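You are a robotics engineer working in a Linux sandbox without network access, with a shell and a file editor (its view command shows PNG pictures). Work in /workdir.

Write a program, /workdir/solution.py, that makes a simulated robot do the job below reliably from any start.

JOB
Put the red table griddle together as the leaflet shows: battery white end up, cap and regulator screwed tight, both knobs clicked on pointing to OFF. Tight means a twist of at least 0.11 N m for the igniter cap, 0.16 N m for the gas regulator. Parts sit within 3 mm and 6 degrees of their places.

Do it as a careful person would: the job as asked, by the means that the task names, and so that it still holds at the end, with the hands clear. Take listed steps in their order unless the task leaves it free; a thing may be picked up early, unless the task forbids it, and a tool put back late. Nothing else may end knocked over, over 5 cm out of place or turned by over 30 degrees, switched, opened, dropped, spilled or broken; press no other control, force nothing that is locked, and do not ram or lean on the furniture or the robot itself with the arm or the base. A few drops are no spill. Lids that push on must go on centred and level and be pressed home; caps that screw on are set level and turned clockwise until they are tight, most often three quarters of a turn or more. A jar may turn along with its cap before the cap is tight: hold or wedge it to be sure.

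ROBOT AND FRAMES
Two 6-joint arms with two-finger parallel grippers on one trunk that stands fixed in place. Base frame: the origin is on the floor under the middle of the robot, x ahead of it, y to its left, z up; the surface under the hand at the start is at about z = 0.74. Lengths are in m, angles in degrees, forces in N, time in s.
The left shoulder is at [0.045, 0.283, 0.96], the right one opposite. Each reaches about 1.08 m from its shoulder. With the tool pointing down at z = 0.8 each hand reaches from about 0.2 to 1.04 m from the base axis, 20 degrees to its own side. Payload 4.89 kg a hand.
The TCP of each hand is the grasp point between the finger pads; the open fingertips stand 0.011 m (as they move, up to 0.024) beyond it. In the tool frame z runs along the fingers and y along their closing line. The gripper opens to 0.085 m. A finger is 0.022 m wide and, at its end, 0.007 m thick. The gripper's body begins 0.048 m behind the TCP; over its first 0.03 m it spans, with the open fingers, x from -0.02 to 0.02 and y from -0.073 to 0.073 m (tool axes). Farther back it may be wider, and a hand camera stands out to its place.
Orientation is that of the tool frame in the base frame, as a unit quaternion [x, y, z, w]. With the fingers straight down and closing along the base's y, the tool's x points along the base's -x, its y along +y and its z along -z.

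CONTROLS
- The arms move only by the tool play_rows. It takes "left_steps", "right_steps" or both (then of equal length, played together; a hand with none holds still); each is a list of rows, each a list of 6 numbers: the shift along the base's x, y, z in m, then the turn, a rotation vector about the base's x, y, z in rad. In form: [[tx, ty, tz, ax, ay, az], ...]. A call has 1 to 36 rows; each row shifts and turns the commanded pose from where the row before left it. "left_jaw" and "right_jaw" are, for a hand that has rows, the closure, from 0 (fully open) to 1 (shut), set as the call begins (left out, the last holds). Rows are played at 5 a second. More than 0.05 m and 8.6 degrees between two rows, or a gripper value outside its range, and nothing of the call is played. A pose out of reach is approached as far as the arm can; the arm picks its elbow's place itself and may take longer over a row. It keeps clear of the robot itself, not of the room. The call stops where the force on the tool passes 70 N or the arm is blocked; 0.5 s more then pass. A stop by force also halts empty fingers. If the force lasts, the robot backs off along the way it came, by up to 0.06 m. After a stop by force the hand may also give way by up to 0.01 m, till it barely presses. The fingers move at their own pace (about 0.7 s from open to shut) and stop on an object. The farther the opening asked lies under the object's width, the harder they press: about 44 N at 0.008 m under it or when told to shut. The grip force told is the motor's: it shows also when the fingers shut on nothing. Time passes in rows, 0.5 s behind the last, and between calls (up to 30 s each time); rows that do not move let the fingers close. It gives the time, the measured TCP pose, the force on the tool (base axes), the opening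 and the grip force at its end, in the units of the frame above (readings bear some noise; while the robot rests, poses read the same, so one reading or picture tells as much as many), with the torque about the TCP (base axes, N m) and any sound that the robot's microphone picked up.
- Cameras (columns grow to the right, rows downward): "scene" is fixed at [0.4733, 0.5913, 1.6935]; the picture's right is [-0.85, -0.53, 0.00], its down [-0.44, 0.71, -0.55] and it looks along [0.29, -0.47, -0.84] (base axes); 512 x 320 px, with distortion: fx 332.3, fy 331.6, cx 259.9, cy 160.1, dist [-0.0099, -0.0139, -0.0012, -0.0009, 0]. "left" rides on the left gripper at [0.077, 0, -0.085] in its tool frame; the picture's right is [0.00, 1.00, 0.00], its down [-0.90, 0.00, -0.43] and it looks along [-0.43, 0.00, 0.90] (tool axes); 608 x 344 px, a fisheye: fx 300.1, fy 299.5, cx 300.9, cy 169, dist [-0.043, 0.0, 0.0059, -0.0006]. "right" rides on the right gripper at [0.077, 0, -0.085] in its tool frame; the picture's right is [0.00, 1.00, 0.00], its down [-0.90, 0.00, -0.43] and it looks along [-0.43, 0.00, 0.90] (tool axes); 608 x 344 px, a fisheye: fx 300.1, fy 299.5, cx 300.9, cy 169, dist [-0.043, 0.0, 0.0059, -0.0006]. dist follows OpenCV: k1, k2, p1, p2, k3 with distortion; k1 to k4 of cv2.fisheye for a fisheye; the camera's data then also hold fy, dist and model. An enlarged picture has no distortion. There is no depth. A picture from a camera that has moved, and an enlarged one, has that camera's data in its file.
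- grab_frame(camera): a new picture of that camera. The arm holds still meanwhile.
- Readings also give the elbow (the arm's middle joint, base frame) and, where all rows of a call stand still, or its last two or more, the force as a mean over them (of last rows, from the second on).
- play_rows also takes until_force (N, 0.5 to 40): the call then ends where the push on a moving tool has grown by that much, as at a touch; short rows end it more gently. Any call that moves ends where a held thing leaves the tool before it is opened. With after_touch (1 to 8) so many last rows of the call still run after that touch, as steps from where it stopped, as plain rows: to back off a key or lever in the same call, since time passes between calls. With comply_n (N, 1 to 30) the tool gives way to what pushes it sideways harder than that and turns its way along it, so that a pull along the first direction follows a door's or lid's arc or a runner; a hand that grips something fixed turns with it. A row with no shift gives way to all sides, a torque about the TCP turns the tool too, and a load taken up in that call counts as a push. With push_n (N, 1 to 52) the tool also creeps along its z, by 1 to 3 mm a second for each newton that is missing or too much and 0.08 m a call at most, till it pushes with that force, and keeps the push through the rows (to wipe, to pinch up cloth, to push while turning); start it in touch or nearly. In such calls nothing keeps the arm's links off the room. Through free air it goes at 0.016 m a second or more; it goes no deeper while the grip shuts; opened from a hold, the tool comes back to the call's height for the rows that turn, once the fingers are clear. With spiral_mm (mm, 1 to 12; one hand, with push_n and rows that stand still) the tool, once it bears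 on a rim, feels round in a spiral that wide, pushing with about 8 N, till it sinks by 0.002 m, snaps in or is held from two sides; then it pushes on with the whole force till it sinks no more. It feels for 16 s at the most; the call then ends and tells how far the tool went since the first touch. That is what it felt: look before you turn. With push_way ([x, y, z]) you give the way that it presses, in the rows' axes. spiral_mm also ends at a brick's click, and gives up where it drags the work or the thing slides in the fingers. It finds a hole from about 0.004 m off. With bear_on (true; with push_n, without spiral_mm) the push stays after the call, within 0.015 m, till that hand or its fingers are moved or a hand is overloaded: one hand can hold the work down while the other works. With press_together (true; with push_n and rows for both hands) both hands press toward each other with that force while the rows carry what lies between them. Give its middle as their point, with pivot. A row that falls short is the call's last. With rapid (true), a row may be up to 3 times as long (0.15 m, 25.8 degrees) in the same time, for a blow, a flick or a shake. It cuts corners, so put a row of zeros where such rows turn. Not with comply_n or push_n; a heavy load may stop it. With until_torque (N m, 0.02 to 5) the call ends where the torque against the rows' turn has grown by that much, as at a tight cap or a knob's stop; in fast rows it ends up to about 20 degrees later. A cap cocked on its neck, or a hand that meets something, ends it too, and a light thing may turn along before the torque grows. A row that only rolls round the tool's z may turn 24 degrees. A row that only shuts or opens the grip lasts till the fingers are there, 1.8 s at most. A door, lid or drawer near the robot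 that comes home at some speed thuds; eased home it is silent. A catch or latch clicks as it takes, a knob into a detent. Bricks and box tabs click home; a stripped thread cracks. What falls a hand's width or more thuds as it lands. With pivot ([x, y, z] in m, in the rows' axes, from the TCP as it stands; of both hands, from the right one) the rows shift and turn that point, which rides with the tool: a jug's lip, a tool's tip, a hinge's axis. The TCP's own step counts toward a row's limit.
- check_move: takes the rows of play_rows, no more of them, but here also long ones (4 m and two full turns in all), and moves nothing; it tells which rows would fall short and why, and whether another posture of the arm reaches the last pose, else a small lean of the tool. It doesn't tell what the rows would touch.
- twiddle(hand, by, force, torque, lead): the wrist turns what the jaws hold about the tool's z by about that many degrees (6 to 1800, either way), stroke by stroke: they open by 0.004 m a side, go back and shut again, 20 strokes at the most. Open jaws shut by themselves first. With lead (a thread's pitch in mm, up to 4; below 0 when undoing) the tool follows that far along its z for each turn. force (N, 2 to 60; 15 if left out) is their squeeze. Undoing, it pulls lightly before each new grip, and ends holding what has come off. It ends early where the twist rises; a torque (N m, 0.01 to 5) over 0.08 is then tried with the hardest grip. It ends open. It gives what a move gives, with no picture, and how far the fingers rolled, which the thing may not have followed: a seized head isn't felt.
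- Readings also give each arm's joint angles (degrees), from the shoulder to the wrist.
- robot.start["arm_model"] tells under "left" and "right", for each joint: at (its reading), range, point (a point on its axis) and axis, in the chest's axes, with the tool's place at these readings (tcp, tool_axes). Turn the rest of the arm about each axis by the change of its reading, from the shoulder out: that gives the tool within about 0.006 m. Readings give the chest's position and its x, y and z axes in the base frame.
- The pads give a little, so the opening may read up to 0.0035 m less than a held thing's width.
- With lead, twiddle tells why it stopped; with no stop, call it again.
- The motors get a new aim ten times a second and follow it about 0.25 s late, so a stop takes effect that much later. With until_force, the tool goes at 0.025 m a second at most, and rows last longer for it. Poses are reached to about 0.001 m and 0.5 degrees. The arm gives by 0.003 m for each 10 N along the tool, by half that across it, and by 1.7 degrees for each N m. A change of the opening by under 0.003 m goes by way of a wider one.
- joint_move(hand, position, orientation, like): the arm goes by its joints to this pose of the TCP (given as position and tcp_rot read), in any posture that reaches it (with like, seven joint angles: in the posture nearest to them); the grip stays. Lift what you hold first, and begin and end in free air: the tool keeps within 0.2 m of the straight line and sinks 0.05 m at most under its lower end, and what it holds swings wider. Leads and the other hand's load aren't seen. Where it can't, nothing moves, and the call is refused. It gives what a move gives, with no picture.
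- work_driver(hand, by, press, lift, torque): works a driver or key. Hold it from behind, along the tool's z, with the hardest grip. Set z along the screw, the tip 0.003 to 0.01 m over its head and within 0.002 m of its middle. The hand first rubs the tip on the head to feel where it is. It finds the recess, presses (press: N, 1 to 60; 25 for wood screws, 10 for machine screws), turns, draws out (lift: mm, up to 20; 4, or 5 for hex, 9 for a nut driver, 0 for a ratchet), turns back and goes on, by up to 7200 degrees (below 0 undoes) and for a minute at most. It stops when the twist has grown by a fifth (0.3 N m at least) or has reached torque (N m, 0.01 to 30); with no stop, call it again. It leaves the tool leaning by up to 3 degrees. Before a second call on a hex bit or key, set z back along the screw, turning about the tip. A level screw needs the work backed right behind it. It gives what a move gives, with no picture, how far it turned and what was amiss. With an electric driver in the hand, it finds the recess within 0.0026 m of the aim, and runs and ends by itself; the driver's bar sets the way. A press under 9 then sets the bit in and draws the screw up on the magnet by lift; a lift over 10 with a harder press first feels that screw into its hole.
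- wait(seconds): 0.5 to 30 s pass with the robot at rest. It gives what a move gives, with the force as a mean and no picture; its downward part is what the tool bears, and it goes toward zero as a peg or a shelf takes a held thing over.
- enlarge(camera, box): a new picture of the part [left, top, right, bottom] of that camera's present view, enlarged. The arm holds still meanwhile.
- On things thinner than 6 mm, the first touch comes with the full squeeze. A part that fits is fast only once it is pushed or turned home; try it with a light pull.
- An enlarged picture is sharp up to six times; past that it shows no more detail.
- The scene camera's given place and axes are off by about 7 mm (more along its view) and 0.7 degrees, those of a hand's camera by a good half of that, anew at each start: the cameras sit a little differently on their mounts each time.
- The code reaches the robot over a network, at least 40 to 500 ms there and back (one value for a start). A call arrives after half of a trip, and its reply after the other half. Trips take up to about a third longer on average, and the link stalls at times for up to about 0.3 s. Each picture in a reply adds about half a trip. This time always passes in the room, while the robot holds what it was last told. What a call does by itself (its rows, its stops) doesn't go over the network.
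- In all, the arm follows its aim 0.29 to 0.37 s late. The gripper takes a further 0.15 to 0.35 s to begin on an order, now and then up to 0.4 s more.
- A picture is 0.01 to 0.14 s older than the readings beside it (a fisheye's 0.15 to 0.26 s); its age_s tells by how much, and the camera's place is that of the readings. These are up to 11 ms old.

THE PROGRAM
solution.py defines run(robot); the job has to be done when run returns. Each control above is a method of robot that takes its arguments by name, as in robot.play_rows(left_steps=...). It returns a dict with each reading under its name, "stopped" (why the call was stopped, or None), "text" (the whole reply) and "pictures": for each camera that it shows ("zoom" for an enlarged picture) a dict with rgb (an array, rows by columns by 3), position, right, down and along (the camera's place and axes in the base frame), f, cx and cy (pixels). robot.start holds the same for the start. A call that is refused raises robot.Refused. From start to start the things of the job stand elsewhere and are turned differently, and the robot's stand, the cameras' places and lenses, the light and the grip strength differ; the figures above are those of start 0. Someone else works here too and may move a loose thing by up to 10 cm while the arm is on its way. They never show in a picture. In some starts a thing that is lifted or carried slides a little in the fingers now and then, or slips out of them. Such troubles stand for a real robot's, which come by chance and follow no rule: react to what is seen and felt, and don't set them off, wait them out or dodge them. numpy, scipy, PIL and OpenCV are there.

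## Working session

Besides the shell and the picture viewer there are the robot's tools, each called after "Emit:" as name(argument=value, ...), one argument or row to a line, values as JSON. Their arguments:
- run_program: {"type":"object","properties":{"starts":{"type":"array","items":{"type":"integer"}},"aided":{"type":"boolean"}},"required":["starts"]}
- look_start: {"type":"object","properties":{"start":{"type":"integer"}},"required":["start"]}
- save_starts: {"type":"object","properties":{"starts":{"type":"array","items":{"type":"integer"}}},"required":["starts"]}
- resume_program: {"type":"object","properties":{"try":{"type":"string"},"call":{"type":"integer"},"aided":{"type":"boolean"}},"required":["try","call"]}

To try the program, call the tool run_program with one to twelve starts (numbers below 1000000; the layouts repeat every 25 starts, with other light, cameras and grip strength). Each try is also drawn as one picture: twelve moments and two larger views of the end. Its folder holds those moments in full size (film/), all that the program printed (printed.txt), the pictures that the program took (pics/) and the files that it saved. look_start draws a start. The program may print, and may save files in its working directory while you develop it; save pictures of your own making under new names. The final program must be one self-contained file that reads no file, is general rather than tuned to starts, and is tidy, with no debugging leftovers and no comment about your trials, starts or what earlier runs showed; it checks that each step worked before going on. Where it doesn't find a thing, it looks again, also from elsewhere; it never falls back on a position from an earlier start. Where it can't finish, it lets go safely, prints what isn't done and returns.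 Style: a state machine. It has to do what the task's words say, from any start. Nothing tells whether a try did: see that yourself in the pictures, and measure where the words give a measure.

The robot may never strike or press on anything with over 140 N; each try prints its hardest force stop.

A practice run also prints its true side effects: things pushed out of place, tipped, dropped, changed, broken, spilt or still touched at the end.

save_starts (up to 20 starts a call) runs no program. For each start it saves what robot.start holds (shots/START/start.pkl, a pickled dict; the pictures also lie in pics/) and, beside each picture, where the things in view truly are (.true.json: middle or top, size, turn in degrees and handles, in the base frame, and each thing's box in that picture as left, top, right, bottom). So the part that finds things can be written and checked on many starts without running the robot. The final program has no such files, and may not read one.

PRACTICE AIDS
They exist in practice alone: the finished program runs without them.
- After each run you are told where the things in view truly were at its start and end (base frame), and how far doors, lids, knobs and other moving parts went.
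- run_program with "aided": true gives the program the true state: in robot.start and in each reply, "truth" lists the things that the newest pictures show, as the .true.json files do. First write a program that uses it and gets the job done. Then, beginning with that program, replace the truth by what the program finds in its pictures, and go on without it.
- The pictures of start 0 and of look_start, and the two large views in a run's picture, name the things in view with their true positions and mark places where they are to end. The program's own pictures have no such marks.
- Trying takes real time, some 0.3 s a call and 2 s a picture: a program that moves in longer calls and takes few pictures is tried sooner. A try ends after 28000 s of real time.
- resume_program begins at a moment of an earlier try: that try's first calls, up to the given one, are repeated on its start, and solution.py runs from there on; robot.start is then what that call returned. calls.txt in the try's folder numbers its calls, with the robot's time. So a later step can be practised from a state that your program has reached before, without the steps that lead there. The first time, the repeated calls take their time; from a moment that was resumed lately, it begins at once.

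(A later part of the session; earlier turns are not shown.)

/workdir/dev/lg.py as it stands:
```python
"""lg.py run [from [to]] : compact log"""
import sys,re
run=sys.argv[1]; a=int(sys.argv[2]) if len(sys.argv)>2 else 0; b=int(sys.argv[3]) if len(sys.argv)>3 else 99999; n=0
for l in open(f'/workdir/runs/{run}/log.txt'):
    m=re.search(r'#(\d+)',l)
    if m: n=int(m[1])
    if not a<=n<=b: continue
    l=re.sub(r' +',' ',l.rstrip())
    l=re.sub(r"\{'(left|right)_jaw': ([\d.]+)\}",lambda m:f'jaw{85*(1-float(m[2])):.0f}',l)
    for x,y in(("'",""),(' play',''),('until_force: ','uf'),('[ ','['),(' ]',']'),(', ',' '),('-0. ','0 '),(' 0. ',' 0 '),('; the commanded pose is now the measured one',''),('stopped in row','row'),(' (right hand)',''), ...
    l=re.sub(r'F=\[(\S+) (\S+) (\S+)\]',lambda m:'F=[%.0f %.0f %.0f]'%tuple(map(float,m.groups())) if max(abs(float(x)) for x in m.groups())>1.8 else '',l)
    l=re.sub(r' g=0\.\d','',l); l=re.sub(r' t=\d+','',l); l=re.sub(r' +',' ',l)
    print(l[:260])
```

Emit:
run_program(
  starts=[4,5,8,9,10,11,27,28],
  aided=true,
)

```text
start 4: the program ran to its end; ended at 175 s after 76 calls; force stops 0; side effects: none; picture: runs/025_start4/film.png
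truly, at the start (base frame, m): table griddle body middle [0.779, 0.079, 0.781], turned -87.0 degrees; burner tube middle [0.804, -0.118, 0.749], turned -94.0 degrees; burner tube middle [0.74, -0.182, 0.749], turned -90.0 degrees; igniter battery middle [0.94, -0.173, 0.771], turned -90.0 degrees; short wind guard middle [0.92, 0.435, 0.772], turned -106.0 degrees; short wind guard middle [0.958, 0.424, 0.772], turned -106.0 degrees; long wind guard middle [0.996, 0.413, 0.772], turned -106.0 degrees; drip cup middle [0.976, -0.279, 0.76], turned -109.0 degrees; small cooking plate middle [0.748, 0.407, 0.759], turned -89.0 degrees; control knob middle [0.674, -0.261, 0.75], turned -69.0 degrees; control knob middle [0.735, -0.33, 0.75], turned -85.0 degrees; igniter cap middle [0.872, -0.171, 0.75], turned -69.0 degrees; gas regulator middle [0.897, -0.312, 0.765], turned -97.0 degrees
truly, at the end (base frame, m): table griddle body middle [0.779, 0.079, 0.781], turned -87.0 degrees; burner tube middle [0.804, -0.118, 0.749], turned -94.0 degrees; burner tube middle [0.74, -0.182, 0.749], turned -90.0 degrees; igniter battery middle [0.94, -0.173, 0.771], turned -90.0 degrees; short wind guard middle [0.92, 0.435, 0.772], turned -106.0 degrees; short wind guard middle [0.958, 0.424, 0.772], turned -106.0 degrees; long wind guard middle [0.996, 0.413, 0.772], turned -106.0 degrees; drip cup middle [0.913, -0.017, 0.786], turned -87.0 degrees; small cooking plate middle [0.803, 0.081, 0.827], turned -87.0 degrees; control knob middle [0.674, -0.261, 0.75], turned -69.0 degrees; control knob middle [0.735, -0.33, 0.75], turned -85.0 degrees; igniter cap middle [0.872, -0.171, 0.75], turned -69.0 degrees; gas regulator middle [0.897, -0.312, 0.765], turned -97.0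 degrees; orange napkin middle [0.725, -0.641, 0.746]; guard block middle [0.958, 0.424, 0.75], turned -106.0 degrees
The griddle is put together.
clock 175.0 calls 76 cpu 163

start 5: the program ran to its end; ended at 220 s after 69 calls; force stops 0; side effects: none; picture: runs/025_start5/film.png
truly, at the start (base frame, m): table griddle body middle [0.799, 0.092, 0.781], turned -91.0 degrees; burner tube middle [0.763, -0.119, 0.749], turned -89.0 degrees; burner tube middle [0.758, -0.172, 0.749], turned -89.0 degrees; igniter battery middle [0.907, -0.187, 0.771], turned -94.0 degrees; short wind guard middle [0.922, 0.411, 0.772], turned -103.0 degrees; short wind guard middle [0.961, 0.403, 0.772], turned -103.0 degrees; long wind guard middle [1.001, 0.394, 0.772], turned -103.0 degrees; drip cup middle [0.999, -0.168, 0.76], turned -73.0 degrees; small cooking plate middle [0.74, 0.437, 0.759], turned -92.0 degrees; control knob middle [0.755, -0.24, 0.75], turned -38.0 degrees; control knob middle [0.643, -0.231, 0.75], turned -110.0 degrees; igniter cap middle [0.848, -0.24, 0.75], turned -113.0 degrees; gas regulator middle [0.862, -0.324, 0.765], turned -107.0 degrees; battery holder middle [0.907, -0.187, 0.75], turned -94.0 degrees
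truly, at the end (base frame, m): table griddle body middle [0.799, 0.092, 0.781], turned -91.0 degrees; burner tube middle [0.763, -0.119, 0.749], turned -89.0 degrees; burner tube middle [0.758, -0.172, 0.749], turned -89.0 degrees; igniter battery middle [0.907, -0.187, 0.771], turned -94.0 degrees; short wind guard middle [0.922, 0.411, 0.772], turned -103.0 degrees; short wind guard middle [0.961, 0.403, 0.772], turned -103.0 degrees; long wind guard middle [1.001, 0.394, 0.772], turned -103.0 degrees; drip cup middle [0.927, -0.01, 0.786], turned -91.0 degrees; small cooking plate middle [0.74, 0.437, 0.759], turned -92.0 degrees; control knob middle [0.755, -0.24, 0.75], turned -38.0 degrees; control knob middle [0.643, -0.231, 0.75], turned -110.0 degrees; igniter cap middle [0.848, -0.24, 0.75], turned -113.0 degrees; gas regulator middle [0.862, -0.324, 0.765], turned -107.0 degrees; guard block middle [0.961, 0.403, 0.75], turned -103.0 degrees
# 65 APPROACH: the right hand fell short: out of reach
# 67 RECOVER: the right hand fell short: out of reach
# 69 RECOVER: the right hand fell short: out of reach
STOP at RECOVER 69
Not done: cooking plate
clock 219.8 calls 69 cpu 331

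start 8: the program ran to its end; ended at 161 s after 55 calls; force stops 0; side effects: none; picture: runs/025_start8/film.png
truly, at the start (base frame, m): table griddle body middle [0.791, 0.079, 0.781], turned -96.0 degrees; burner tube middle [0.756, -0.119, 0.749], turned -92.0 degrees; burner tube middle [0.775, -0.177, 0.749], turned -84.0 degrees; igniter battery middle [0.92, -0.18, 0.771], turned -89.0 degrees; short wind guard middle [0.927, 0.394, 0.772], turned -82.0 degrees; short wind guard middle [0.966, 0.399, 0.772], turned -82.0 degrees; long wind guard middle [1.006, 0.404, 0.772], turned -82.0 degrees; drip cup middle [0.983, -0.261, 0.76], turned -102.0 degrees; small cooking plate middle [0.722, 0.449, 0.759], turned -96.0 degrees; control knob middle [0.649, -0.255, 0.75], turned -40.0 degrees; control knob middle [0.761, -0.344, 0.75], turned -143.0 degrees; igniter cap middle [0.775, -0.276, 0.75], turned -70.0 degrees; gas regulator middle [0.867, -0.307, 0.765], turned -89.0 degrees
truly, at the end (base frame, m): table griddle body middle [0.791, 0.079, 0.781], turned -96.0 degrees; burner tube middle [0.756, -0.119, 0.749], turned -92.0 degrees; burner tube middle [0.775, -0.177, 0.749], turned -84.0 degrees; igniter battery middle [0.92, -0.18, 0.771], turned -89.0 degrees; short wind guard middle [0.927, 0.394, 0.772], turned -82.0 degrees; short wind guard middle [0.966, 0.399, 0.772], turned -82.0 degrees; long wind guard middle [1.006, 0.404, 0.772], turned -82.0 degrees; drip cup middle [0.909, -0.035, 0.786], turned -96.0 degrees; small cooking plate middle [0.722, 0.449, 0.759], turned -96.0 degrees; control knob middle [0.649, -0.255, 0.75], turned -40.0 degrees; control knob middle [0.761, -0.344, 0.75], turned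 -143.0 degrees; igniter cap middle [0.775, -0.276, 0.75], turned -70.0 degrees; gas regulator middle [0.867, -0.307, 0.765], turned -89.0 degrees; guard block middle [0.966, 0.399, 0.75], turned -82.0 degrees
# 51 APPROACH: the right hand fell short: out of reach
# 53 RECOVER: the right hand fell short: out of reach
# 55 RECOVER: the right hand fell short: out of reach
STOP at RECOVER 55
Not done: cooking plate
clock 161.2 calls 55 cpu 212

start 9: the program ran to its end; ended at 160 s after 53 calls; force stops 0; side effects: none; picture: runs/025_start9/film.png
truly, at the start (base frame, m): table griddle body middle [0.8, 0.104, 0.781], turned -92.0 degrees; burner tube middle [0.788, -0.109, 0.749], turned -88.0 degrees; burner tube middle [0.799, -0.16, 0.749], turned -87.0 degrees; igniter battery middle [0.935, -0.112, 0.771], turned -100.0 degrees; short wind guard middle [0.882, 0.432, 0.772], turned -81.0 degrees; short wind guard middle [0.922, 0.438, 0.772], turned -81.0 degrees; long wind guard middle [0.961, 0.445, 0.772], turned -81.0 degrees; drip cup middle [0.937, -0.237, 0.76], turned -105.0 degrees; small cooking plate middle [0.727, 0.443, 0.759], turned -93.0 degrees; control knob middle [0.663, -0.201, 0.75], turned -60.0 degrees; control knob middle [0.662, -0.267, 0.75], turned -148.0 degrees; igniter cap middle [0.836, -0.285, 0.75], turned -89.0 degrees; gas regulator middle [0.87, -0.355, 0.765], turned -118.0 degrees; orange napkin middle [0.725, -0.641, 0.746]
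truly, at the end (base frame, m): table griddle body middle [0.8, 0.104, 0.781], turned -92.0 degrees; burner tube middle [0.788, -0.109, 0.749], turned -88.0 degrees; burner tube middle [0.799, -0.16, 0.749], turned -87.0 degrees; igniter battery middle [0.935, -0.112, 0.771], turned -100.0 degrees; short wind guard middle [0.882, 0.432, 0.772], turned -81.0 degrees; short wind guard middle [0.922, 0.438, 0.772], turned -81.0 degrees; long wind guard middle [0.961, 0.445, 0.772], turned -81.0 degrees; drip cup middle [0.926, -0.003, 0.786], turned -92.0 degrees; small cooking plate middle [0.727, 0.443, 0.759], turned -93.0 degrees; control knob middle [0.663, -0.201, 0.75], turned -60.0 degrees; control knob middle [0.662, -0.267, 0.75], turned -148.0 degrees; igniter cap middle [0.836, -0.285, 0.75], turned -89.0 degrees; gas regulator middle [0.87, -0.355, 0.765], turned -118.0 degrees; guard block middle [0.922, 0.438, 0.75], turned -81.0 degrees
# 20 GRASP: the fingers met something on their way to the drip cup
# 51 APPROACH: the right hand fell short: out of reach
# 53 RECOVER: the right hand fell short: out of reach
STOP at RECOVER 53
Not done: cooking plate
clock 159.9 calls 53 cpu 174

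start 10: the program ran to its end; ended at 433 s after 187 calls; force stops 0; side effects: none; picture: runs/025_start10/film.png
truly, at the start (base frame, m): table griddle body middle [0.868, 0.082, 0.781], turned -97.0 degrees; burner tube middle [0.775, -0.124, 0.749], turned -85.0 degrees; burner tube middle [0.758, -0.187, 0.749], turned -94.0 degrees; igniter battery middle [0.938, -0.172, 0.771], turned -77.0 degrees; short wind guard middle [0.879, 0.408, 0.772], turned -96.0 degrees; short wind guard middle [0.919, 0.404, 0.772], turned -96.0 degrees; long wind guard middle [0.958, 0.399, 0.772], turned -96.0 degrees; drip cup middle [1.015, -0.188, 0.76], turned -117.0 degrees; small cooking plate middle [0.725, 0.439, 0.759], turned -95.0 degrees; control knob middle [0.771, -0.244, 0.75], turned -63.0 degrees; control knob middle [0.707, -0.338, 0.75], turned -122.0 degrees; igniter cap middle [0.89, -0.252, 0.75], turned -74.0 degrees; gas regulator middle [0.837, -0.359, 0.765], turned -86.0 degrees; orange napkin middle [0.725, -0.641, 0.746]; battery holder middle [0.938, -0.172, 0.75], turned -77.0 degrees; blue tea towel middle [0.922, -0.641, 0.749]
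truly, at the end (base frame, m): table griddle body middle [0.825, 0.088, 0.781], turned -97.0 degrees; burner tube middle [0.775, -0.124, 0.749], turned -85.0 degrees; burner tube middle [0.758, -0.187, 0.749], turned -94.0 degrees; igniter battery middle [0.938, -0.172, 0.771], turned -77.0 degrees; short wind guard middle [0.879, 0.408, 0.772], turned -96.0 degrees; short wind guard middle [0.919, 0.404, 0.772], turned -96.0 degrees; long wind guard middle [0.958, 0.399, 0.772], turned -96.0 degrees; drip cup middle [0.94, -0.029, 0.786], turned -98.0 degrees; small cooking plate middle [0.847, 0.085, 0.827], turned -97.0 degrees; control knob middle [0.771, -0.244, 0.75], turned -63.0 degrees; control knob middle [0.707, -0.338, 0.75], turned -122.0 degrees; igniter cap middle [0.89, -0.252, 0.75], turned -74.0 degrees; gas regulator middle [0.837, -0.359, 0.765], turned -86.0 degrees; orange napkin middle [0.725, -0.641, 0.746]; guard block middle [0.919, 0.404, 0.75], turned -96.0 degrees
# 66 CARRY: the left hand fell short: stopped in row 9 (right hand): the held thing left the tool; the commanded pose is now the measured one
# 130 RETRY: the cooking plate does not go home
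The griddle is put together.
clock 433.2 calls 187 cpu 260

start 11: the program ran to its end; ended at 224 s after 70 calls; force stops 0; side effects: none; picture: runs/025_start11/film.png
truly, at the start (base frame, m): table griddle body middle [0.812, 0.082, 0.781], turned -91.0 degrees; burner tube middle [0.712, -0.123, 0.749], turned -95.0 degrees; burner tube middle [0.755, -0.181, 0.749], turned -88.0 degrees; igniter battery middle [0.915, -0.128, 0.771], turned -85.0 degrees; short wind guard middle [0.926, 0.385, 0.772], turned -95.0 degrees; short wind guard middle [0.966, 0.381, 0.772], turned -95.0 degrees; long wind guard middle [1.005, 0.377, 0.772], turned -95.0 degrees; drip cup middle [0.995, -0.27, 0.76], turned -54.0 degrees; small cooking plate middle [0.728, 0.454, 0.759], turned -85.0 degrees; control knob middle [0.734, -0.248, 0.75], turned -45.0 degrees; control knob middle [0.888, -0.302, 0.75], turned -91.0 degrees; igniter cap middle [0.792, -0.27, 0.75], turned -105.0 degrees; gas regulator middle [0.818, -0.331, 0.765], turned -89.0 degrees; guard block middle [0.966, 0.381, 0.75], turned -95.0 degrees
truly, at the end (base frame, m): table griddle body middle [0.812, 0.082, 0.781], turned -91.0 degrees; burner tube middle [0.712, -0.123, 0.749], turned -95.0 degrees; burner tube middle [0.755, -0.181, 0.749], turned -88.0 degrees; igniter battery middle [0.915, -0.128, 0.771], turned -85.0 degrees; short wind guard middle [0.926, 0.385, 0.772], turned -95.0 degrees; short wind guard middle [0.966, 0.381, 0.772], turned -95.0 degrees; long wind guard middle [1.005, 0.377, 0.772], turned -95.0 degrees; drip cup middle [0.94, -0.022, 0.786], turned -91.0 degrees; small cooking plate middle [0.728, 0.454, 0.759], turned -85.0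 degrees; control knob middle [0.734, -0.248, 0.75], turned -45.0 degrees; control knob middle [0.888, -0.302, 0.75], turned -91.0 degrees; igniter cap middle [0.792, -0.27, 0.75], turned -105.0 degrees; gas regulator middle [0.818, -0.331, 0.765], turned -89.0 degrees; guard block middle [0.966, 0.381, 0.75], turned -95.0 degrees
# 66 APPROACH: the right hand fell short: out of reach
# 68 RECOVER: the right hand fell short: out of reach
# 70 RECOVER: the right hand fell short: out of reach
STOP at RECOVER 70
Not done: cooking plate
clock 224.4 calls 70 cpu 306

start 27: the program ran to its end; ended at 300 s after 111 calls; force stops 0; side effects: none; picture: runs/025_start27/film.png
truly, at the start (base frame, m): table griddle body middle [0.875, 0.084, 0.781], turned -88.0 degrees; burner tube middle [0.774, -0.122, 0.749], turned -94.0 degrees; burner tube middle [0.69, -0.175, 0.749], turned -90.0 degrees; igniter battery middle [0.929, -0.148, 0.771], turned -93.0 degrees; short wind guard middle [0.93, 0.368, 0.772], turned -80.0 degrees; short wind guard middle [0.969, 0.375, 0.772], turned -80.0 degrees; long wind guard middle [1.009, 0.382, 0.772], turned -80.0 degrees; drip cup middle [1.016, -0.238, 0.76], turned -59.0 degrees; small cooking plate middle [0.743, 0.463, 0.759], turned -92.0 degrees; control knob middle [0.751, -0.231, 0.75], turned -48.0 degrees; control knob middle [0.676, -0.289, 0.75], turned -137.0 degrees; igniter cap middle [0.91, -0.229, 0.75], turned -88.0 degrees; gas regulator middle [0.847, -0.36, 0.765], turned -89.0 degrees
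truly, at the end (base frame, m): table griddle body middle [0.801, 0.085, 0.781], turned -88.0 degrees; burner tube middle [0.774, -0.122, 0.749], turned -94.0 degrees; burner tube middle [0.69, -0.175, 0.749], turned -90.0 degrees; igniter battery middle [0.929, -0.148, 0.771], turned -93.0 degrees; short wind guard middle [0.93, 0.368, 0.772], turned -80.0 degrees; short wind guard middle [0.969, 0.375, 0.772], turned -80.0 degrees; long wind guard middle [1.009, 0.382, 0.772], turned -80.0 degrees; drip cup middle [0.934, -0.012, 0.786], turned -88.0 degrees; small cooking plate middle [0.825, 0.086, 0.827], turned -87.0 degrees; control knob middle [0.751, -0.231, 0.75], turned -48.0 degrees; control knob middle [0.676, -0.289, 0.75], turned -137.0 degrees; igniter cap middle [0.91, -0.229, 0.75], turned -88.0 degrees; gas regulator middle [0.847, -0.36, 0.765], turned -89.0 degrees; orange napkin middle [0.725, -0.641, 0.746]
The griddle is put together.
clock 300.4 calls 111 cpu 344

start 28: the program ran to its end; ended at 160 s after 69 calls; force stops 0; side effects: none; picture: runs/025_start28/film.png
truly, at the start (base frame, m): table griddle body middle [0.859, 0.101, 0.781], turned -87.0 degrees; burner tube middle [0.727, -0.089, 0.749], turned -87.0 degrees; burner tube middle [0.72, -0.152, 0.749], turned -93.0 degrees; igniter battery middle [0.901, -0.153, 0.771], turned -66.0 degrees; short wind guard middle [0.938, 0.428, 0.772], turned -96.0 degrees; short wind guard middle [0.978, 0.424, 0.772], turned -96.0 degrees; long wind guard middle [1.017, 0.421, 0.772], turned -96.0 degrees; drip cup middle [1.023, -0.165, 0.76], turned -100.0 degrees; small cooking plate middle [0.735, 0.428, 0.759], turned -97.0 degrees; control knob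 middle [0.693, -0.213, 0.75], turned -56.0 degrees; control knob middle [0.775, -0.351, 0.75], turned -113.0 degrees; igniter cap middle [0.758, -0.266, 0.75], turned -115.0 degrees; gas regulator middle [0.867, -0.345, 0.765], turned -95.0 degrees
truly, at the end (base frame, m): table griddle body middle [0.785, 0.101, 0.781], turned -86.0 degrees; burner tube middle [0.727, -0.089, 0.749], turned -87.0 degrees; burner tube middle [0.72, -0.152, 0.749], turned -93.0 degrees; igniter battery middle [0.901, -0.153, 0.771], turned -66.0 degrees; short wind guard middle [0.938, 0.428, 0.772], turned -96.0 degrees; short wind guard middle [0.978, 0.424, 0.772], turned -96.0 degrees; long wind guard middle [1.017, 0.421, 0.772], turned -96.0 degrees; drip cup middle [0.921, 0.007, 0.786], turned -87.0 degrees; small cooking plate middle [0.735, 0.428, 0.759], turned -97.0 degrees; control knob middle [0.693, -0.213, 0.75], turned -56.0 degrees; control knob middle [0.775, -0.351, 0.75], turned -113.0 degrees; igniter cap middle [0.758, -0.266, 0.75], turned -115.0 degrees; gas regulator middle [0.867, -0.345, 0.765], turned -95.0 degrees; guard block middle [0.978, 0.424, 0.75], turned -96.0 degrees
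# 65 APPROACH: the right hand fell short: out of reach
# 67 RECOVER: the right hand fell short: out of reach
# 69 RECOVER: the right hand fell short: out of reach
STOP at RECOVER 69
Not done: cooking plate
clock 159.9 calls 69 cpu 158
```

```bash
cd /workdir/dev; export OMP_NUM_THREADS=1; for s in 5 8 9 11 28; do echo == $s; python lg.py 025_start$s | sed -n '/^APPROACH.*cooking plate/,$p' | head -12 | cut -c1-330;  done; grep -h "fell\|short\|reach" ../runs/025_start8/log.txt | tail -4 | cut -c1-600
```

```text
== 5
APPROACH #63 cooking plate
 #64 l n=7 p=[616.2 399.2 1041.] w=85.0
 #65 r n=19 jaw60 p=[712.5 281.3 871.9] w=60.0 [right hand out of reach approached as far as the arm can: row 17 (row 17: the arm would meet the other arm; short by 0.021 m and 1.0 degrees)]
!!! TROUBLE the right hand fell short: out of reach
 plan BRACE [r w3.6+20 c4.6 lean32 hd-2 at[715. 301. 787.]] -> [r w3.6+9 c2.3 lean32 hd-1 at[798. -44. 855.]] then SEAT [l w3.6+20 c0.2 lean0 hd-2 at[733. 573. 785.]] -> [l w3.6+9 c0.3 lean0 hd-1 at[813. 228. 854.]] 0.7s
RECOVER #65 cooking plate
 #66 r n=1 jaw70 p=[712.5 281.2 871.8] w=70.0
 #67 r n=2 p=[712.6 280.8 879.5] w=70.0 [right hand out of reach approached as far as the arm can: row 1 (row 1: the arm would meet the other arm; short by 0.005 m and 0.0 degrees)]
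!!! TROUBLE the right hand fell short: out of reach
RECOVER #67 cooking plate
 #68 r n=1 jaw80 p=[712.6 280.8 879.4] w=80.0
 #69 r n=2 p=[712.6 280.8 879.4] w=80.0 [right hand out of reach approached as far as the arm can: row 1 (row 1: the arm would meet the other arm; short by 0.012 m and 0.0 degrees)]
== 8
APPROACH #49 cooking plate
 #50 l n=8 p=[619.2 400.4 1043.4] w=85.2
 #51 r n=19 jaw60 p=[685.5 307.5 866.4] w=60.3 [right hand out of reach approached as far as the arm can: row 17 (row 17: the arm would meet the other arm; short by 0.007 m and 0.0 degrees)]
!!! TROUBLE the right hand fell short: out of reach
 plan BRACE [r w3.6+20 c4.7 lean32 hd-5 at[685. 316. 788.]] -> [r w3.6+9 c2.4 lean32 hd-6 at[776. -56. 855.]] then SEAT [l w3.6+20 c0.2 lean0 hd-5 at[722. 587. 785.]] -> [l w3.6+9 c0.2 lean0 hd-6 at[817. 214. 853.]] 1.1s
RECOVER #51 cooking plate
 #52 r n=1 jaw71 p=[684.9 308.4 866.8] w=70.1
 #53 r n=2 p=[685. 308.4 868.8] w=70.1 [right hand out of reach approached as far as the arm can: row 1 (row 1: the arm would meet the other arm; short by 0.009 m and 0.0 degrees)]
!!! TROUBLE the right hand fell short: out of reach
RECOVER #53 cooking plate
 #54 r n=1 jaw80 p=[685. 308.4 868.7] w=80.3
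 #55 r n=2 p=[685. 308.4 868.7] w=80.3 [right hand out of reach approached as far as the arm can: row 1 (row 1: the arm would meet the other arm; short by 0.012 m and 0.0 degrees)]
== 9
APPROACH #49 cooking plate
 #50 l n=7 p=[619.2 398.5 1041.2] w=85.3
 #51 r n=19 jaw60 p=[697.1 292.3 868.4] w=60.3 [right hand out of reach approached as far as the arm can: row 17 (row 17: the arm would meet the other arm; short by 0.016 m and 1.0 degrees)]
!!! TROUBLE the right hand fell short: out of reach
 plan BRACE [r w3.6+20 c4.6 lean32 hd-3 at[698. 309. 787.]] -> [r w3.6+9 c2.3 lean32 hd-2 at[798. -32. 856.]] then SEAT [l w3.6+20 c0.2 lean0 hd-3 at[724. 581. 785.]] -> [l w3.6+9 c0.2 lean0 hd-2 at[818. 240. 853.]] 1.2s
RECOVER #51 cooking plate
 #52 r n=1 jaw71 p=[697.5 292.1 868.7] w=70.6
 #53 r n=2 p=[697.5 292.1 868.7] w=70.6 [right hand out of reach approached as far as the arm can: row 1 (row 1: the arm would meet the other arm; short by 0.012 m and 0.0 degrees)]
!!! TROUBLE the right hand fell short: out of reach
== 11
APPROACH #64 cooking plate
 #65 l n=8 p=[620.6 401.1 1042.5] w=85.3
 #66 r n=19 jaw60 p=[712.6 299.7 869.9] w=60.0 [right hand out of reach approached as far as the arm can: row 17 (row 17: the arm would meet the other arm; short by 0.014 m and 1.0 degrees)]
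!!! TROUBLE the right hand fell short: out of reach
 plan BRACE [r w3.6+20 c4.5 lean32 hd5 at[716. 316. 787.]] -> [r w3.6+9 c2.3 lean32 hd-1 at[810. -54. 855.]] then SEAT [l w3.6+20 c0.3 lean0 hd5 at[705. 589. 785.]] -> [l w3.6+9 c0.3 lean0 hd-1 at[826. 218. 852.]] 0.8s
RECOVER #66 cooking plate
 #67 r n=1 jaw70 p=[711.8 300.3 869.8] w=69.8
 #68 r n=2 p=[711.8 300.3 869.8] w=69.8 [right hand out of reach approached as far as the arm can: row 1 (row 1: the arm would meet the other arm; short by 0.013 m and 0.0 degrees)]
!!! TROUBLE the right hand fell short: out of reach
RECOVER #68 cooking plate
 #69 r n=1 jaw80 p=[711.9 300.2 869.8] w=80.0
 #70 r n=2 p=[711.8 300.3 869.8] w=80.0 [right hand out of reach approached as far as the arm can: row 1 (row 1: the arm would meet the other arm; short by 0.012 m and 0.0 degrees)]
== 28
APPROACH #63 cooking plate
 #64 l n=7 p=[616.5 400.8 1037.4] w=85.1
 #65 r n=19 jaw60 p=[696.6 285. 864.4] w=60.0 [right hand out of reach approached as far as the arm can: row 17 (row 17: the arm would meet the other arm; short by 0.012 m and 1.0 degrees)]
!!! TROUBLE the right hand fell short: out of reach
 plan BRACE [r w3.6+20 c4.7 lean32 hd-7 at[698. 297. 787.]] -> [r w3.6+9 c2.2 lean32 hd4 at[795. -34. 855.]] then SEAT [l w3.6+20 c0.1 lean0 hd-7 at[740. 566. 785.]] -> [l w3.6+9 c0.3 lean0 hd4 at[789. 239. 853.]] 1.2s
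RECOVER #65 cooking plate
 #66 r n=1 jaw70 p=[696.8 283.4 865.7] w=70.0
 #67 r n=2 p=[696.8 283.2 869.3] w=70.0 [right hand out of reach approached as far as the arm can: row 1 (row 1: the arm would meet the other arm; short by 0.008 m and 0.0 degrees)]
!!! TROUBLE the right hand fell short: out of reach
RECOVER #67 cooking plate
 #68 r n=1 jaw80 p=[696.8 283.2 869.3] w=80.0
 #69 r n=2 p=[696.8 283.2 871.5] w=80.0 [right hand out of reach approached as far as the arm can: row 1 (row 1: the arm would meet the other arm; short by 0.011 m and 0.0 degrees)]
   #53 t=159 r play n=2  p=[685.  308.4 868.8] F=[0.0, 0.5, -0.3] w=70.1 g=0.0 ['right hand out of reach, approached as far as the arm can: row 1 (row 1: the arm would meet the other arm; short by 0.009 m and 0.0 degrees)']
!!! TROUBLE the right hand fell short: out of reach
   #55 t=161 r play n=2  p=[685.  308.4 868.7] F=[0.1, 0.8, -0.4] w=80.3 g=0.1 ['right hand out of reach, approached as far as the arm can: row 1 (row 1: the arm would meet the other arm; short by 0.012 m and 0.0 degrees)']
!!! TROUBLE the right hand fell short: out of reach
```

```bash
cd /workdir/dev; for s in 4 27 10; do echo == $s; python lg.py 025_start$s | sed -n '/^JOIN/,$p' | grep -v "look [lr]" | cut -c1-230 | sed 's/the force on the tool changed by as much as was asked.*as t"/FORCE/' | head -$([ $s = 10 ] && echo 130 || echo 48);  done
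```

```text
== 4
JOIN #45 cooking plate
 #46 l n=5 jaw60 p=[733.8 538.8 955.3] w=60.4
 #48 l n=3 jaw60 p=[734.7 539.8 846.9] w=60.4
 confirm cooking plate m=0.96 d=[-1.2 0.7 -0.4 0 0 -0.2] at [736. 406. 739.] 0.5s
GRASP #49 cooking plate
 #50 l n=1 jaw24 p=[734.6 543.3 846.7] w=23.2
 #51 l n=13 {uf6} p=[733.6 543.4 785.9] w=23.2
 confirm cooking plate m=0.98 d=[-0.3 -0.2 0 0. 0 -0.1] at [736. 406. 739.] 0.2s
 #53 l n=1 jaw0 p=[733.4 542.7 786.1] F=[-0 -3 0] w=3.8 g=16.5
CARRY #53 cooking plate
 #54 l n=19 p=[781.6 214.6 882.4] F=[0 -3 -4] w=3.8 g=16.3 [R p=[790.2 -58.1 882.3] F=[-0 2 -3] w=3.8]
AIM #54 cooking plate
SKEW [-2.69 -0.3 -0.2]
SEAT #56 cooking plate
 #57 l n=1 p=[784.9 215.4 882.8] F=[1 -3 -2] w=3.8 g=16.3 [R p=[794.6 -57. 886.6] F=[-1 3 -3] w=3.8]
 #58 l n=3 {uf6} p=[785.5 216.2 870.7] F=[0 -4 -2] w=3.8 g=16.3 [R p=[793.7 -56.2 874.1] F=[-1 5 -4] w=3.8]
 #59 l n=1 p=[785.7 215.7 871.1] F=[1 -6 -3] w=3.8 g=16.9 [R p=[793.6 -57.1 873.8] F=[-1 6 -4] w=3.8]
 #60 l n=1 p=[784.4 215.2 870.9] F=[2 -7 -2] w=3.8 g=16.9 [R p=[793.4 -57.5 874.] F=[-1 6 -4] w=3.8]
 #61 l n=1 p=[784.9 215.3 871.1] F=[1 -7 -2] w=3.8 g=16.4 [R p=[794.2 -57.6 873.7] F=[-1 7 -3] w=3.8]
 #62 l n=11 {uf4} p=[785.3 215.8 866.5] F=[0 -4 -3] w=3.8 g=16.7 ["row 5: FORCE R p=[794.5 -57.1 871.] F=[-2 4 -1] w=
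 #63 l n=35 {push_n: 4 } p=[784.7 215.3 853.9] F=[-2 -6 4] w=3.8 g=16.4 [R p=[792.6 -57.5 856.4] F=[-12 3 8] w=3.8]
RELEASE #63 cooking plate
 #64 r n=1 jaw14 p=[792.5 -57.4 856.5] w=13.9
 #65 r n=2 p=[796.3 -58.8 877.3] w=13.9
 #66 r n=12 p=[620. -401.1 1038.7] w=13.9
 #67 l n=1 jaw14 p=[784.5 216. 853.8] w=14.3
 #68 l n=2 p=[785.2 216.9 874.5] w=14.3
 #69 l n=1 jaw60 p=[785.3 217. 903.9] w=60.9
CHECK #69 cooking plate
 #70 l n=6 jaw85 p=[723.2 6.7 978.2] w=85.1
 #72 l n=4 jaw85 p=[721.2 143.8 982.] w=85.1
 confirm body m=0.91 d=[-0.2 0.5 0.1 0 0 0.1] at [790. 79. 740.] 0.8s
 confirm cooking plate m=0.85 d=[1. 0.6 -0.3 0.2 -0.1 -0.] at [791. 80. 807.] 0.8s
CHOOSE #73 cooking plate
PARK #73 cooking plate
 #74 l n=1 jaw85 p=[721.2 143.8 981.8] w=85.1
 #75 l n=2 p=[720.8 143.9 1005.4] w=85.1
 #76 l n=7 p=[619.8 400.9 1039.3] w=85.1
== 27
JOIN #81 cooking plate
 #82 l n=6 jaw60 p=[737.5 601.5 954.] w=59.9
 #84 l n=3 jaw60 p=[738.5 600.1 846.8] w=59.9
 confirm cooking plate m=0.89 d=[-1. -1.5 -0.2 0 0. -0.1] at [733. 462. 740.] 0.4s
GRASP #85 cooking plate
 #86 l n=1 jaw24 p=[738.1 599.4 847.] w=23.8
 #87 l n=13 {uf6} p=[738.5 599.3 784.9] w=23.8
 confirm cooking plate m=0.95 d=[-0.2 0.1 0 0. 0 0.] at [733. 462. 740.] 0.2s
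 #89 l n=1 jaw0 p=[738.3 599.4 784.8] w=3.5 g=35.9
CARRY #89 cooking plate
 #90 l n=21 p=[808.6 223.3 880.6] F=[-0 3 -3] w=3.5 g=36.2 [R p=[799.4 -49.7 882.] F=[-1 -3 -3] w=3.7]
AIM #90 cooking plate
SKEW [-1.84 -0.16 -0.49]
SEAT #92 cooking plate
 #93 l n=1 p=[808.8 222.8 880.2] F=[0 2 -3] w=3.5 g=35.8 [R p=[803.3 -50.5 880.6] F=[-1 -2 -3] w=3.7]
 #94 l n=2 {uf6} p=[809.1 223.3 871.] F=[-0 4 -4] w=3.5 g=36.1 [R p=[803.3 -49.7 871.5] F=[-0 -2 -3] w=3.7]
 #95 l n=1 p=[809.8 222.4 870.1] F=[-1 4 -3] w=3.5 g=36.5 [R p=[802.8 -50.3 870.5] F=[-1 -3 -4] w=3.7]
 #96 l n=1 p=[808.9 222.9 870.6] F=[-1 4 -3] w=3.5 g=36.4 [R p=[803. -50.2 871.2] F=[1 -4 -3] w=3.7]
 #97 l n=11 {uf4} p=[809.4 223. 865.8] F=[-0 3 -3] w=3.5 g=36.7 ["row 5: FORCE R p=[802.9 -49.8 867.2] F=[-1 -3 -3] w
 #98 l n=35 {push_n: 4 } p=[809.3 222.5 852.9] w=3.5 g=36.4 [R p=[802.8 -50.7 853.9] F=[2 -5 2] w=3.7]
RELEASE #98 cooking plate
 #99 r n=1 jaw14 p=[802.4 -51.5 853.9] w=14.3
 #100 r n=2 p=[802.9 -50. 876.7] w=14.3
 #101 r n=12 p=[616.3 -401.2 1042.] w=14.3
 #102 l n=1 jaw14 p=[808.8 222.2 852.6] w=13.8
 #103 l n=2 p=[809.1 222.3 874.6] w=13.8
 #104 l n=1 jaw60 p=[809. 222.1 903.] w=61.0
CHECK #104 cooking plate
 #105 l n=6 jaw85 p=[745.5 14.1 979.5] w=85.1
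 #107 l n=4 jaw85 p=[741.1 154.1 980.3] w=85.1
 confirm body m=0.84 d=[0.5 0.3 0.1 0 0 0.3] at [813. 86. 740.] 1.2s
 confirm cooking plate m=0.79 d=[-0.1 -0.2 0.1 -0.6 -0.3 -0.2] at [813. 86. 808.] 0.6s
CHOOSE #108 cooking plate
PARK #108 cooking plate
 #109 l n=1 jaw85 p=[741.1 154. 980.3] w=85.1
 #110 l n=2 p=[740.4 154. 1005.2] w=85.1
 #111 l n=7 p=[619.8 400.1 1040.4] w=85.1
== 10
JOIN #56 cooking plate
 #57 l n=5 jaw60 p=[721.7 576.8 957.9] w=59.9
 #59 l n=3 jaw60 p=[726.8 575.6 844.8] w=59.9
 confirm cooking plate m=0.98 d=[-0.3 -0.3 -0.3 0 0 -0.1] at [714. 440. 739.] 0.5s
GRASP #60 cooking plate
 #61 l n=1 jaw24 p=[726.3 576.4 844.7] w=24.1
 #62 l n=13 {uf6} p=[724.6 576.8 785.8] w=24.1
 confirm cooking plate m=0.92 d=[-0.1 0 0.1 0 0 -0.1] at [714. 440. 740.] 0.3s
 #64 l n=1 p=[726.4 576.3 784.1] w=24.1
 #65 l n=1 jaw0 p=[726.3 576.2 784.1] w=3.3 g=31.2
CARRY #65 cooking plate
 #66 l n=21 p=[741.4 535.6 877.3] F=[1 1 -6] w=8.4 g=34.6 [row 9: the held thing left the tool R p=[706.8 263.9 882.4] w=0.0]
!!! TROUBLE the left hand fell short: row 9: the held thing left the tool
RECOVER #66 cooking plate
 #67 r n=1 jaw10 p=[705.7 266.4 882.4] w=10.2
 #68 r n=2 p=[705.8 266.6 908.1] w=10.2
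 #69 r n=16 p=[617.7 -399.2 1040.2] w=10.2
 #70 l n=31 {uf5} p=[741. 537.7 786.8] F=[1 1 -4] w=3.3 g=31.0 ["row 31: FORCE]
 #71 l n=1 jaw14 p=[741. 537.6 786.8] w=12.7
 #72 l n=6 p=[739. 536.8 869.1] w=12.7
LOOK_AROUND #72 cooking plate
 #73 l n=11 jaw85 p=[753.2 355.5 900.4] w=85.3
 #75 l n=15 jaw85 p=[782.1 419.2 900.5] w=85.3
 #77 l n=15 jaw85 p=[714.9 435.1 900.9] w=85.3
 confirm guard block m=0.92 d=[0.7 -0.1 -0.2 0 0 -0.1] at [918. 403. 740.] 0.7s
 hunt cooking plate m=0.86 at [740. 401. 759.] up [0 0 1.] 10.5s
 huntT cooking plate m=0.89 at [740. 401. 759.] up [0 0 1.] 45.2s
CHOOSE #78 cooking plate
OVERVIEW #78 cooking plate
 #79 l n=19 jaw85 p=[827.3 21.1 980.3] w=85.3
 #81 l n=4 jaw85 p=[846.3 155.4 981.6] w=85.3
 confirm body m=0.86 d=[-0.2 -1.2 0.1 0 0 0.1] at [836. 86. 740.] 0.8s
 confirm drip cup m=0.89 d=[0.2 -0.5 -0.1 -0.1 -0.2 -0.1] at [941. -30. 765.] 0.5s
APPROACH #82 cooking plate
 #83 l n=8 p=[622.5 398. 1041.7] w=85.3
 #84 r n=18 jaw60 p=[709.6 264.5 846.1] w=60.9
 confirm cooking plate m=0.91 d=[0.7 0.6 0 0 0 0.1] at [730. 402. 740.] 0.2s
 plan BRACE [r w3.6+6 c6.0 lean23 hd-4 at[710. 266. 787.]] -> [r w3.6+9 c1.8 lean23 hd-7 at[812. -48. 855.]] then SEAT [l w3.6+20 c0.2 lean0 hd-4 at[739. 537. 785.]] -> [l w3.6+9 c0.1 lean0 hd-7 at[853. 221. 853.]] 2.0s
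APPROACH #85 cooking plate
 plan BRACE [r w3.6+6 c5.8 lean23 hd-4 at[711. 267. 787.]] -> [r w3.6+9 c1.8 lean23 hd-7 at[812. -48. 855.]] then SEAT [l w3.6+20 c0.2 lean0 hd-4 at[740. 538. 785.]] -> [l w3.6+9 c0.1 lean0 hd-7 at[853. 221. 853.]] 1.2s
GRASP #85 cooking plate
 #86 r n=1 jaw9 p=[709.1 267.4 846.4] w=10.0
 #87 r n=12 {uf6} p=[710.6 269.1 788.2] w=10.0
 confirm cooking plate m=0.81 d=[0.6 0.2 0 0 0 0.1] at [730. 402. 740.] 0.7s
 #89 r n=1 p=[709.2 267.1 787.2] w=10.0
 #90 r n=1 jaw0 p=[709.1 267.1 787.1] w=3.8 g=31.8
JOIN #90 cooking plate
 #91 l n=5 jaw60 p=[740.2 540. 953.2] w=60.1
 #93 l n=3 jaw60 p=[739.1 540.5 846.4] w=60.1
 confirm cooking plate m=0.98 d=[-0.2 -0.6 -0.3 0 0 -0.2] at [729. 402. 740.] 0.4s
GRASP #94 cooking plate
 #95 l n=1 jaw24 p=[740.6 537.6 846.5] w=23.2
 #96 l n=13 {uf6} p=[741.5 535.7 783.7] w=23.2
 confirm cooking plate m=0.97 d=[0 0 0 0. 0 -0.] at [729. 402. 740.] 0.2s
 #98 l n=1 p=[740.3 538. 785.1] w=23.2
 #99 l n=1 jaw0 p=[740.1 538.3 785.2] w=3.5 g=31.3
CARRY #99 cooking plate
 #100 l n=19 p=[853.1 222.4 882.] F=[1 2 -3] w=3.5 g=31.4 [R p=[811.6 -47. 884.9] F=[-1 -2 -3] w=3.8]
AIM #100 cooking plate
SKEW [0.43 -0.85 -0.52]
SEAT #102 cooking plate
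 #103 l n=1 p=[851.3 223. 881.7] F=[0 2 -4] w=3.5 g=31.2 [R p=[810.3 -46.8 883.5] F=[-1 -1 -2] w=3.8]
 #104 l n=3 {uf6} p=[852.5 222.7 870.9] F=[0 0 -4] w=3.5 g=32.0 [R p=[811.3 -46.8 872.7] w=3.8]
 #105 l n=1 p=[851.2 223.1 870.3] F=[1 -1 -4] w=3.5 g=31.0 [R p=[811.4 -46.7 872.6] w=3.8]
 #106 l n=10 {uf4} p=[851.4 222.9 869.4] F=[-0 -0 -5] w=3.5 g=31.3 ["row 3: FORCE R p=[811.2 -46.8 872.2] F=[0 -0 -2]
RETRY #106 cooking plate
 #107 l n=2 p=[850.8 223. 881.1] F=[-1 -2 -4] w=3.5 g=31.8 [R p=[810.1 -47. 885.2] F=[1 1 -2] w=3.8]
AIM #107 cooking plate
SEAT #109 cooking plate
 #110 l n=1 p=[851.8 222.6 881.5] F=[-1 -3 -4] w=3.5 g=32.3 [R p=[811.1 -46.9 883.9] F=[2 2 -0] w=3.8]
 #111 l n=3 {uf6} p=[851.1 222.3 870.6] F=[-0 -5 -6] w=3.5 g=31.4 [R p=[810.7 -47.3 871.8] F=[1 5 -1] w=3.8]
 #112 l n=1 p=[851.5 223.5 870.6] F=[-1 -5 -4] w=3.5 g=31.4 [R p=[811.4 -46.4 873.4] F=[-1 4 -0] w=3.8]
 #113 l n=1 p=[851.6 222.6 870.6] F=[-1 -5 -4] w=3.5 g=31.4 [R p=[811.3 -47.2 872.2] F=[0 5 -1] w=3.8]
 #114 l n=1 p=[852.1 222.7 870.3] F=[-2 -7 -5] w=3.5 g=32.2 [R p=[811.4 -47. 872.2] F=[0 6 0] w=3.8]
 #115 l n=1 p=[851. 223.1 870.6] F=[-0 -8 -6] w=3.5 g=31.5 [R p=[811.1 -47. 872.4] F=[-1 5 0] w=3.8]
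 #116 l n=11 {uf4} p=[851.7 222.4 868.8] F=[-1 -2 -3] w=3.5 g=31.9 ["row 3: FORCE R p=[811.5 -47.3 871.9] F=[1 2 -2] 
RETRY #116 cooking plate
 #117 l n=2 p=[850.9 221.9 881.6] F=[0 -4 -5] w=3.5 g=31.3 [R p=[811.1 -48. 884.3] F=[1 4 -2] w=3.8]
AIM #117 cooking plate
SEAT #119 cooking plate
 #120 l n=1 p=[851.8 222.3 881.9] F=[-1 -5 -4] w=3.5 g=31.7 [R p=[811.3 -47.6 884.3] F=[1 5 -2] w=3.8]
 #121 l n=3 {uf6} p=[851.4 222.8 870.6] F=[-1 -6 -4] w=3.5 g=31.6 [R p=[811.3 -47. 872.3] F=[-1 4 -0] w=3.8]
 #122 l n=11 {uf4} p=[852.1 222.8 868.1] F=[-1 -4 -3] w=3.5 g=31.5 ["row 3: FORCE R p=[811.1 -46.7 871.8] F=[-1 4 -2]
RETRY #122 cooking plate
 #123 l n=2 p=[851.6 223.2 881.5] F=[-0 -4 -4] w=3.5 g=31.4 [R p=[810.8 -46.6 884.9] F=[0 4 -2] w=3.8]
AIM #123 cooking plate
SEAT #125 cooking plate
 #126 l n=1 p=[851.6 223.3 881.7] F=[-1 -6 -4] w=3.5 g=31.7 [R p=[810.9 -46.4 883.8] F=[2 4 -2] w=3.8]
 #127 l n=3 {uf6} p=[850.9 222.8 870.5] F=[0 -5 -5] w=3.5 g=31.2 [R p=[810.8 -47. 872.] F=[2 4 -2] w=3.8]
 #128 l n=1 p=[852.1 222.8 870.2] F=[-1 -5 -4] w=3.5 g=31.4 [R p=[811. -46.8 872.] F=[1 5 -1] w=3.8]
 #129 l n=10 {uf4} p=[852.8 222.5 868.4] F=[0 -4 -5] w=3.5 g=31.7 ["row 3: FORCE R p=[811.5 -47.2 871.9] F=[-1 3 -1] 
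RETRY #129 cooking plate
 #130 l n=2 p=[851.9 223.2 881.5] F=[-0 -7 -4] w=3.5 g=31.0 [R p=[812.4 -46.7 884.] F=[0 8 -2] w=3.8]
!!! TROUBLE the cooking plate does not go home
RECOVER #130 cooking plate
 #131 l n=14 p=[738.6 538.7 880.2] F=[-1 -7 -4] w=3.5 g=31.1 [R p=[710.3 267.2 881.7] F=[0 7 -3] w=3.8]
 #132 l n=34 {uf4} p=[739. 538.5 792.5] F=[-1 -5 -3] w=3.5 g=31.2 ["row 33: the force on the tool changed by as much as was asked; the commanded pose now lies on the rows line as far along as " R p=[707.4 267.3 793.9] F=[2 4 -2] w
 #133 r n=1 jaw14 p=[707.8 266.2 794.7] w=14.1
 #134 r n=6 p=[706.9 263.9 870.5] w=14.1
 #135 r n=16 p=[619.5 -399.9 1039.2] w=14.1
 #136 l n=1 jaw14 p=[739.9 538.8 791.9] w=13.9
 #137 l n=6 p=[738.8 540.7 868.6] w=13.9
LOOK_AROUND #137 cooking plate
 #138 l n=18 jaw85 p=[714.5 365. 899.6] w=85.1
 #140 l n=15 jaw85 p=[779.4 380.2 900.6] w=85.1
 #142 l n=15 jaw85 p=[749.2 445.4 900.6] w=85.1
 huntT cooking plate m=0.88 at [740. 403. 759.] up [0. 0 1.] 5.8s
 confirm guard block m=0.92 d=[-0.1 -0.2 -0.2 0 0 -0.1] at [918. 403. 740.] 0.6s
CHOOSE #143 cooking plate
OVERVIEW #143 cooking plate
 #144 l n=12 jaw85 p=[828.7 16.7 977.2] w=85.1
 #146 l n=4 jaw85 p=[845.8 154.7 981.3] w=85.1
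 confirm body m=0.89 d=[-0.1 0.9 0.1 0 0 -0.] at [836. 87. 740.] 0.4s
 confirm drip cup m=0.89 d=[0.1 -0.2 -0.1 0.5 -0.2 0.] at [941. -29. 765.] 0.3s
APPROACH #147 cooking plate
 #148 l n=8 p=[620.1 396.5 1040.9] w=85.1
 #149 r n=18 jaw60 p=[709. 268.7 849.1] w=60.4
 confirm cooking plate m=0.91 d=[0.7 0.1 0 0 0 0.1] at [730. 404. 740.] 0.2s
 plan BRACE [r w3.6+9 c5.5 lean23 hd-5 at[710. 269. 787.]] -> [r w3.6+9 c1.8 lean23 hd-7 at[812. -47. 855.]] then SEAT [l w3.6+20 c0.2 lean0 hd-5 at[740. 540. 785.]] -> [l w3.6+9 c0.1 lean0 hd-7 at[853. 222. 853.]] 1.3s
APPROACH #150 cooking plate
 plan BRACE [r w3.6+9 c5.5 lean23 hd-5 at[711. 269. 787.]] -> [r w3.6+9 c1.8 lean23 hd-7 at[812. -47. 855.]] then SEAT [l w3.6+20 c0.2 lean0 hd-5 at[740. 540. 785.]] -> [l w3.6+9 c0.1 lean0 hd-7 at[853. 222. 853.]] 0.7s
GRASP #150 cooking plate
 #151 r n=1 jaw13 p=[709.4 268.4 849.] w=12.6
 #152 r n=13 {uf6} p=[708.9 270.6 787.1] w=12.6
 confirm cooking plate m=0.79 d=[1. 0.5 -0.1 0 0. 0.1] at [731. 404. 740.] 0.5s
 #154 r n=1 p=[709.7 269.6 788.2] w=12.6
 #155 r n=1 jaw0 p=[709.9 269.5 788.2] w=3.8 g=31.0
JOIN #155 cooking plate
 #156 l n=5 jaw60 p=[741. 542. 955.6] w=60.5
 #158 l n=3 jaw60 p=[740.3 542.2 846.4] w=60.5
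```

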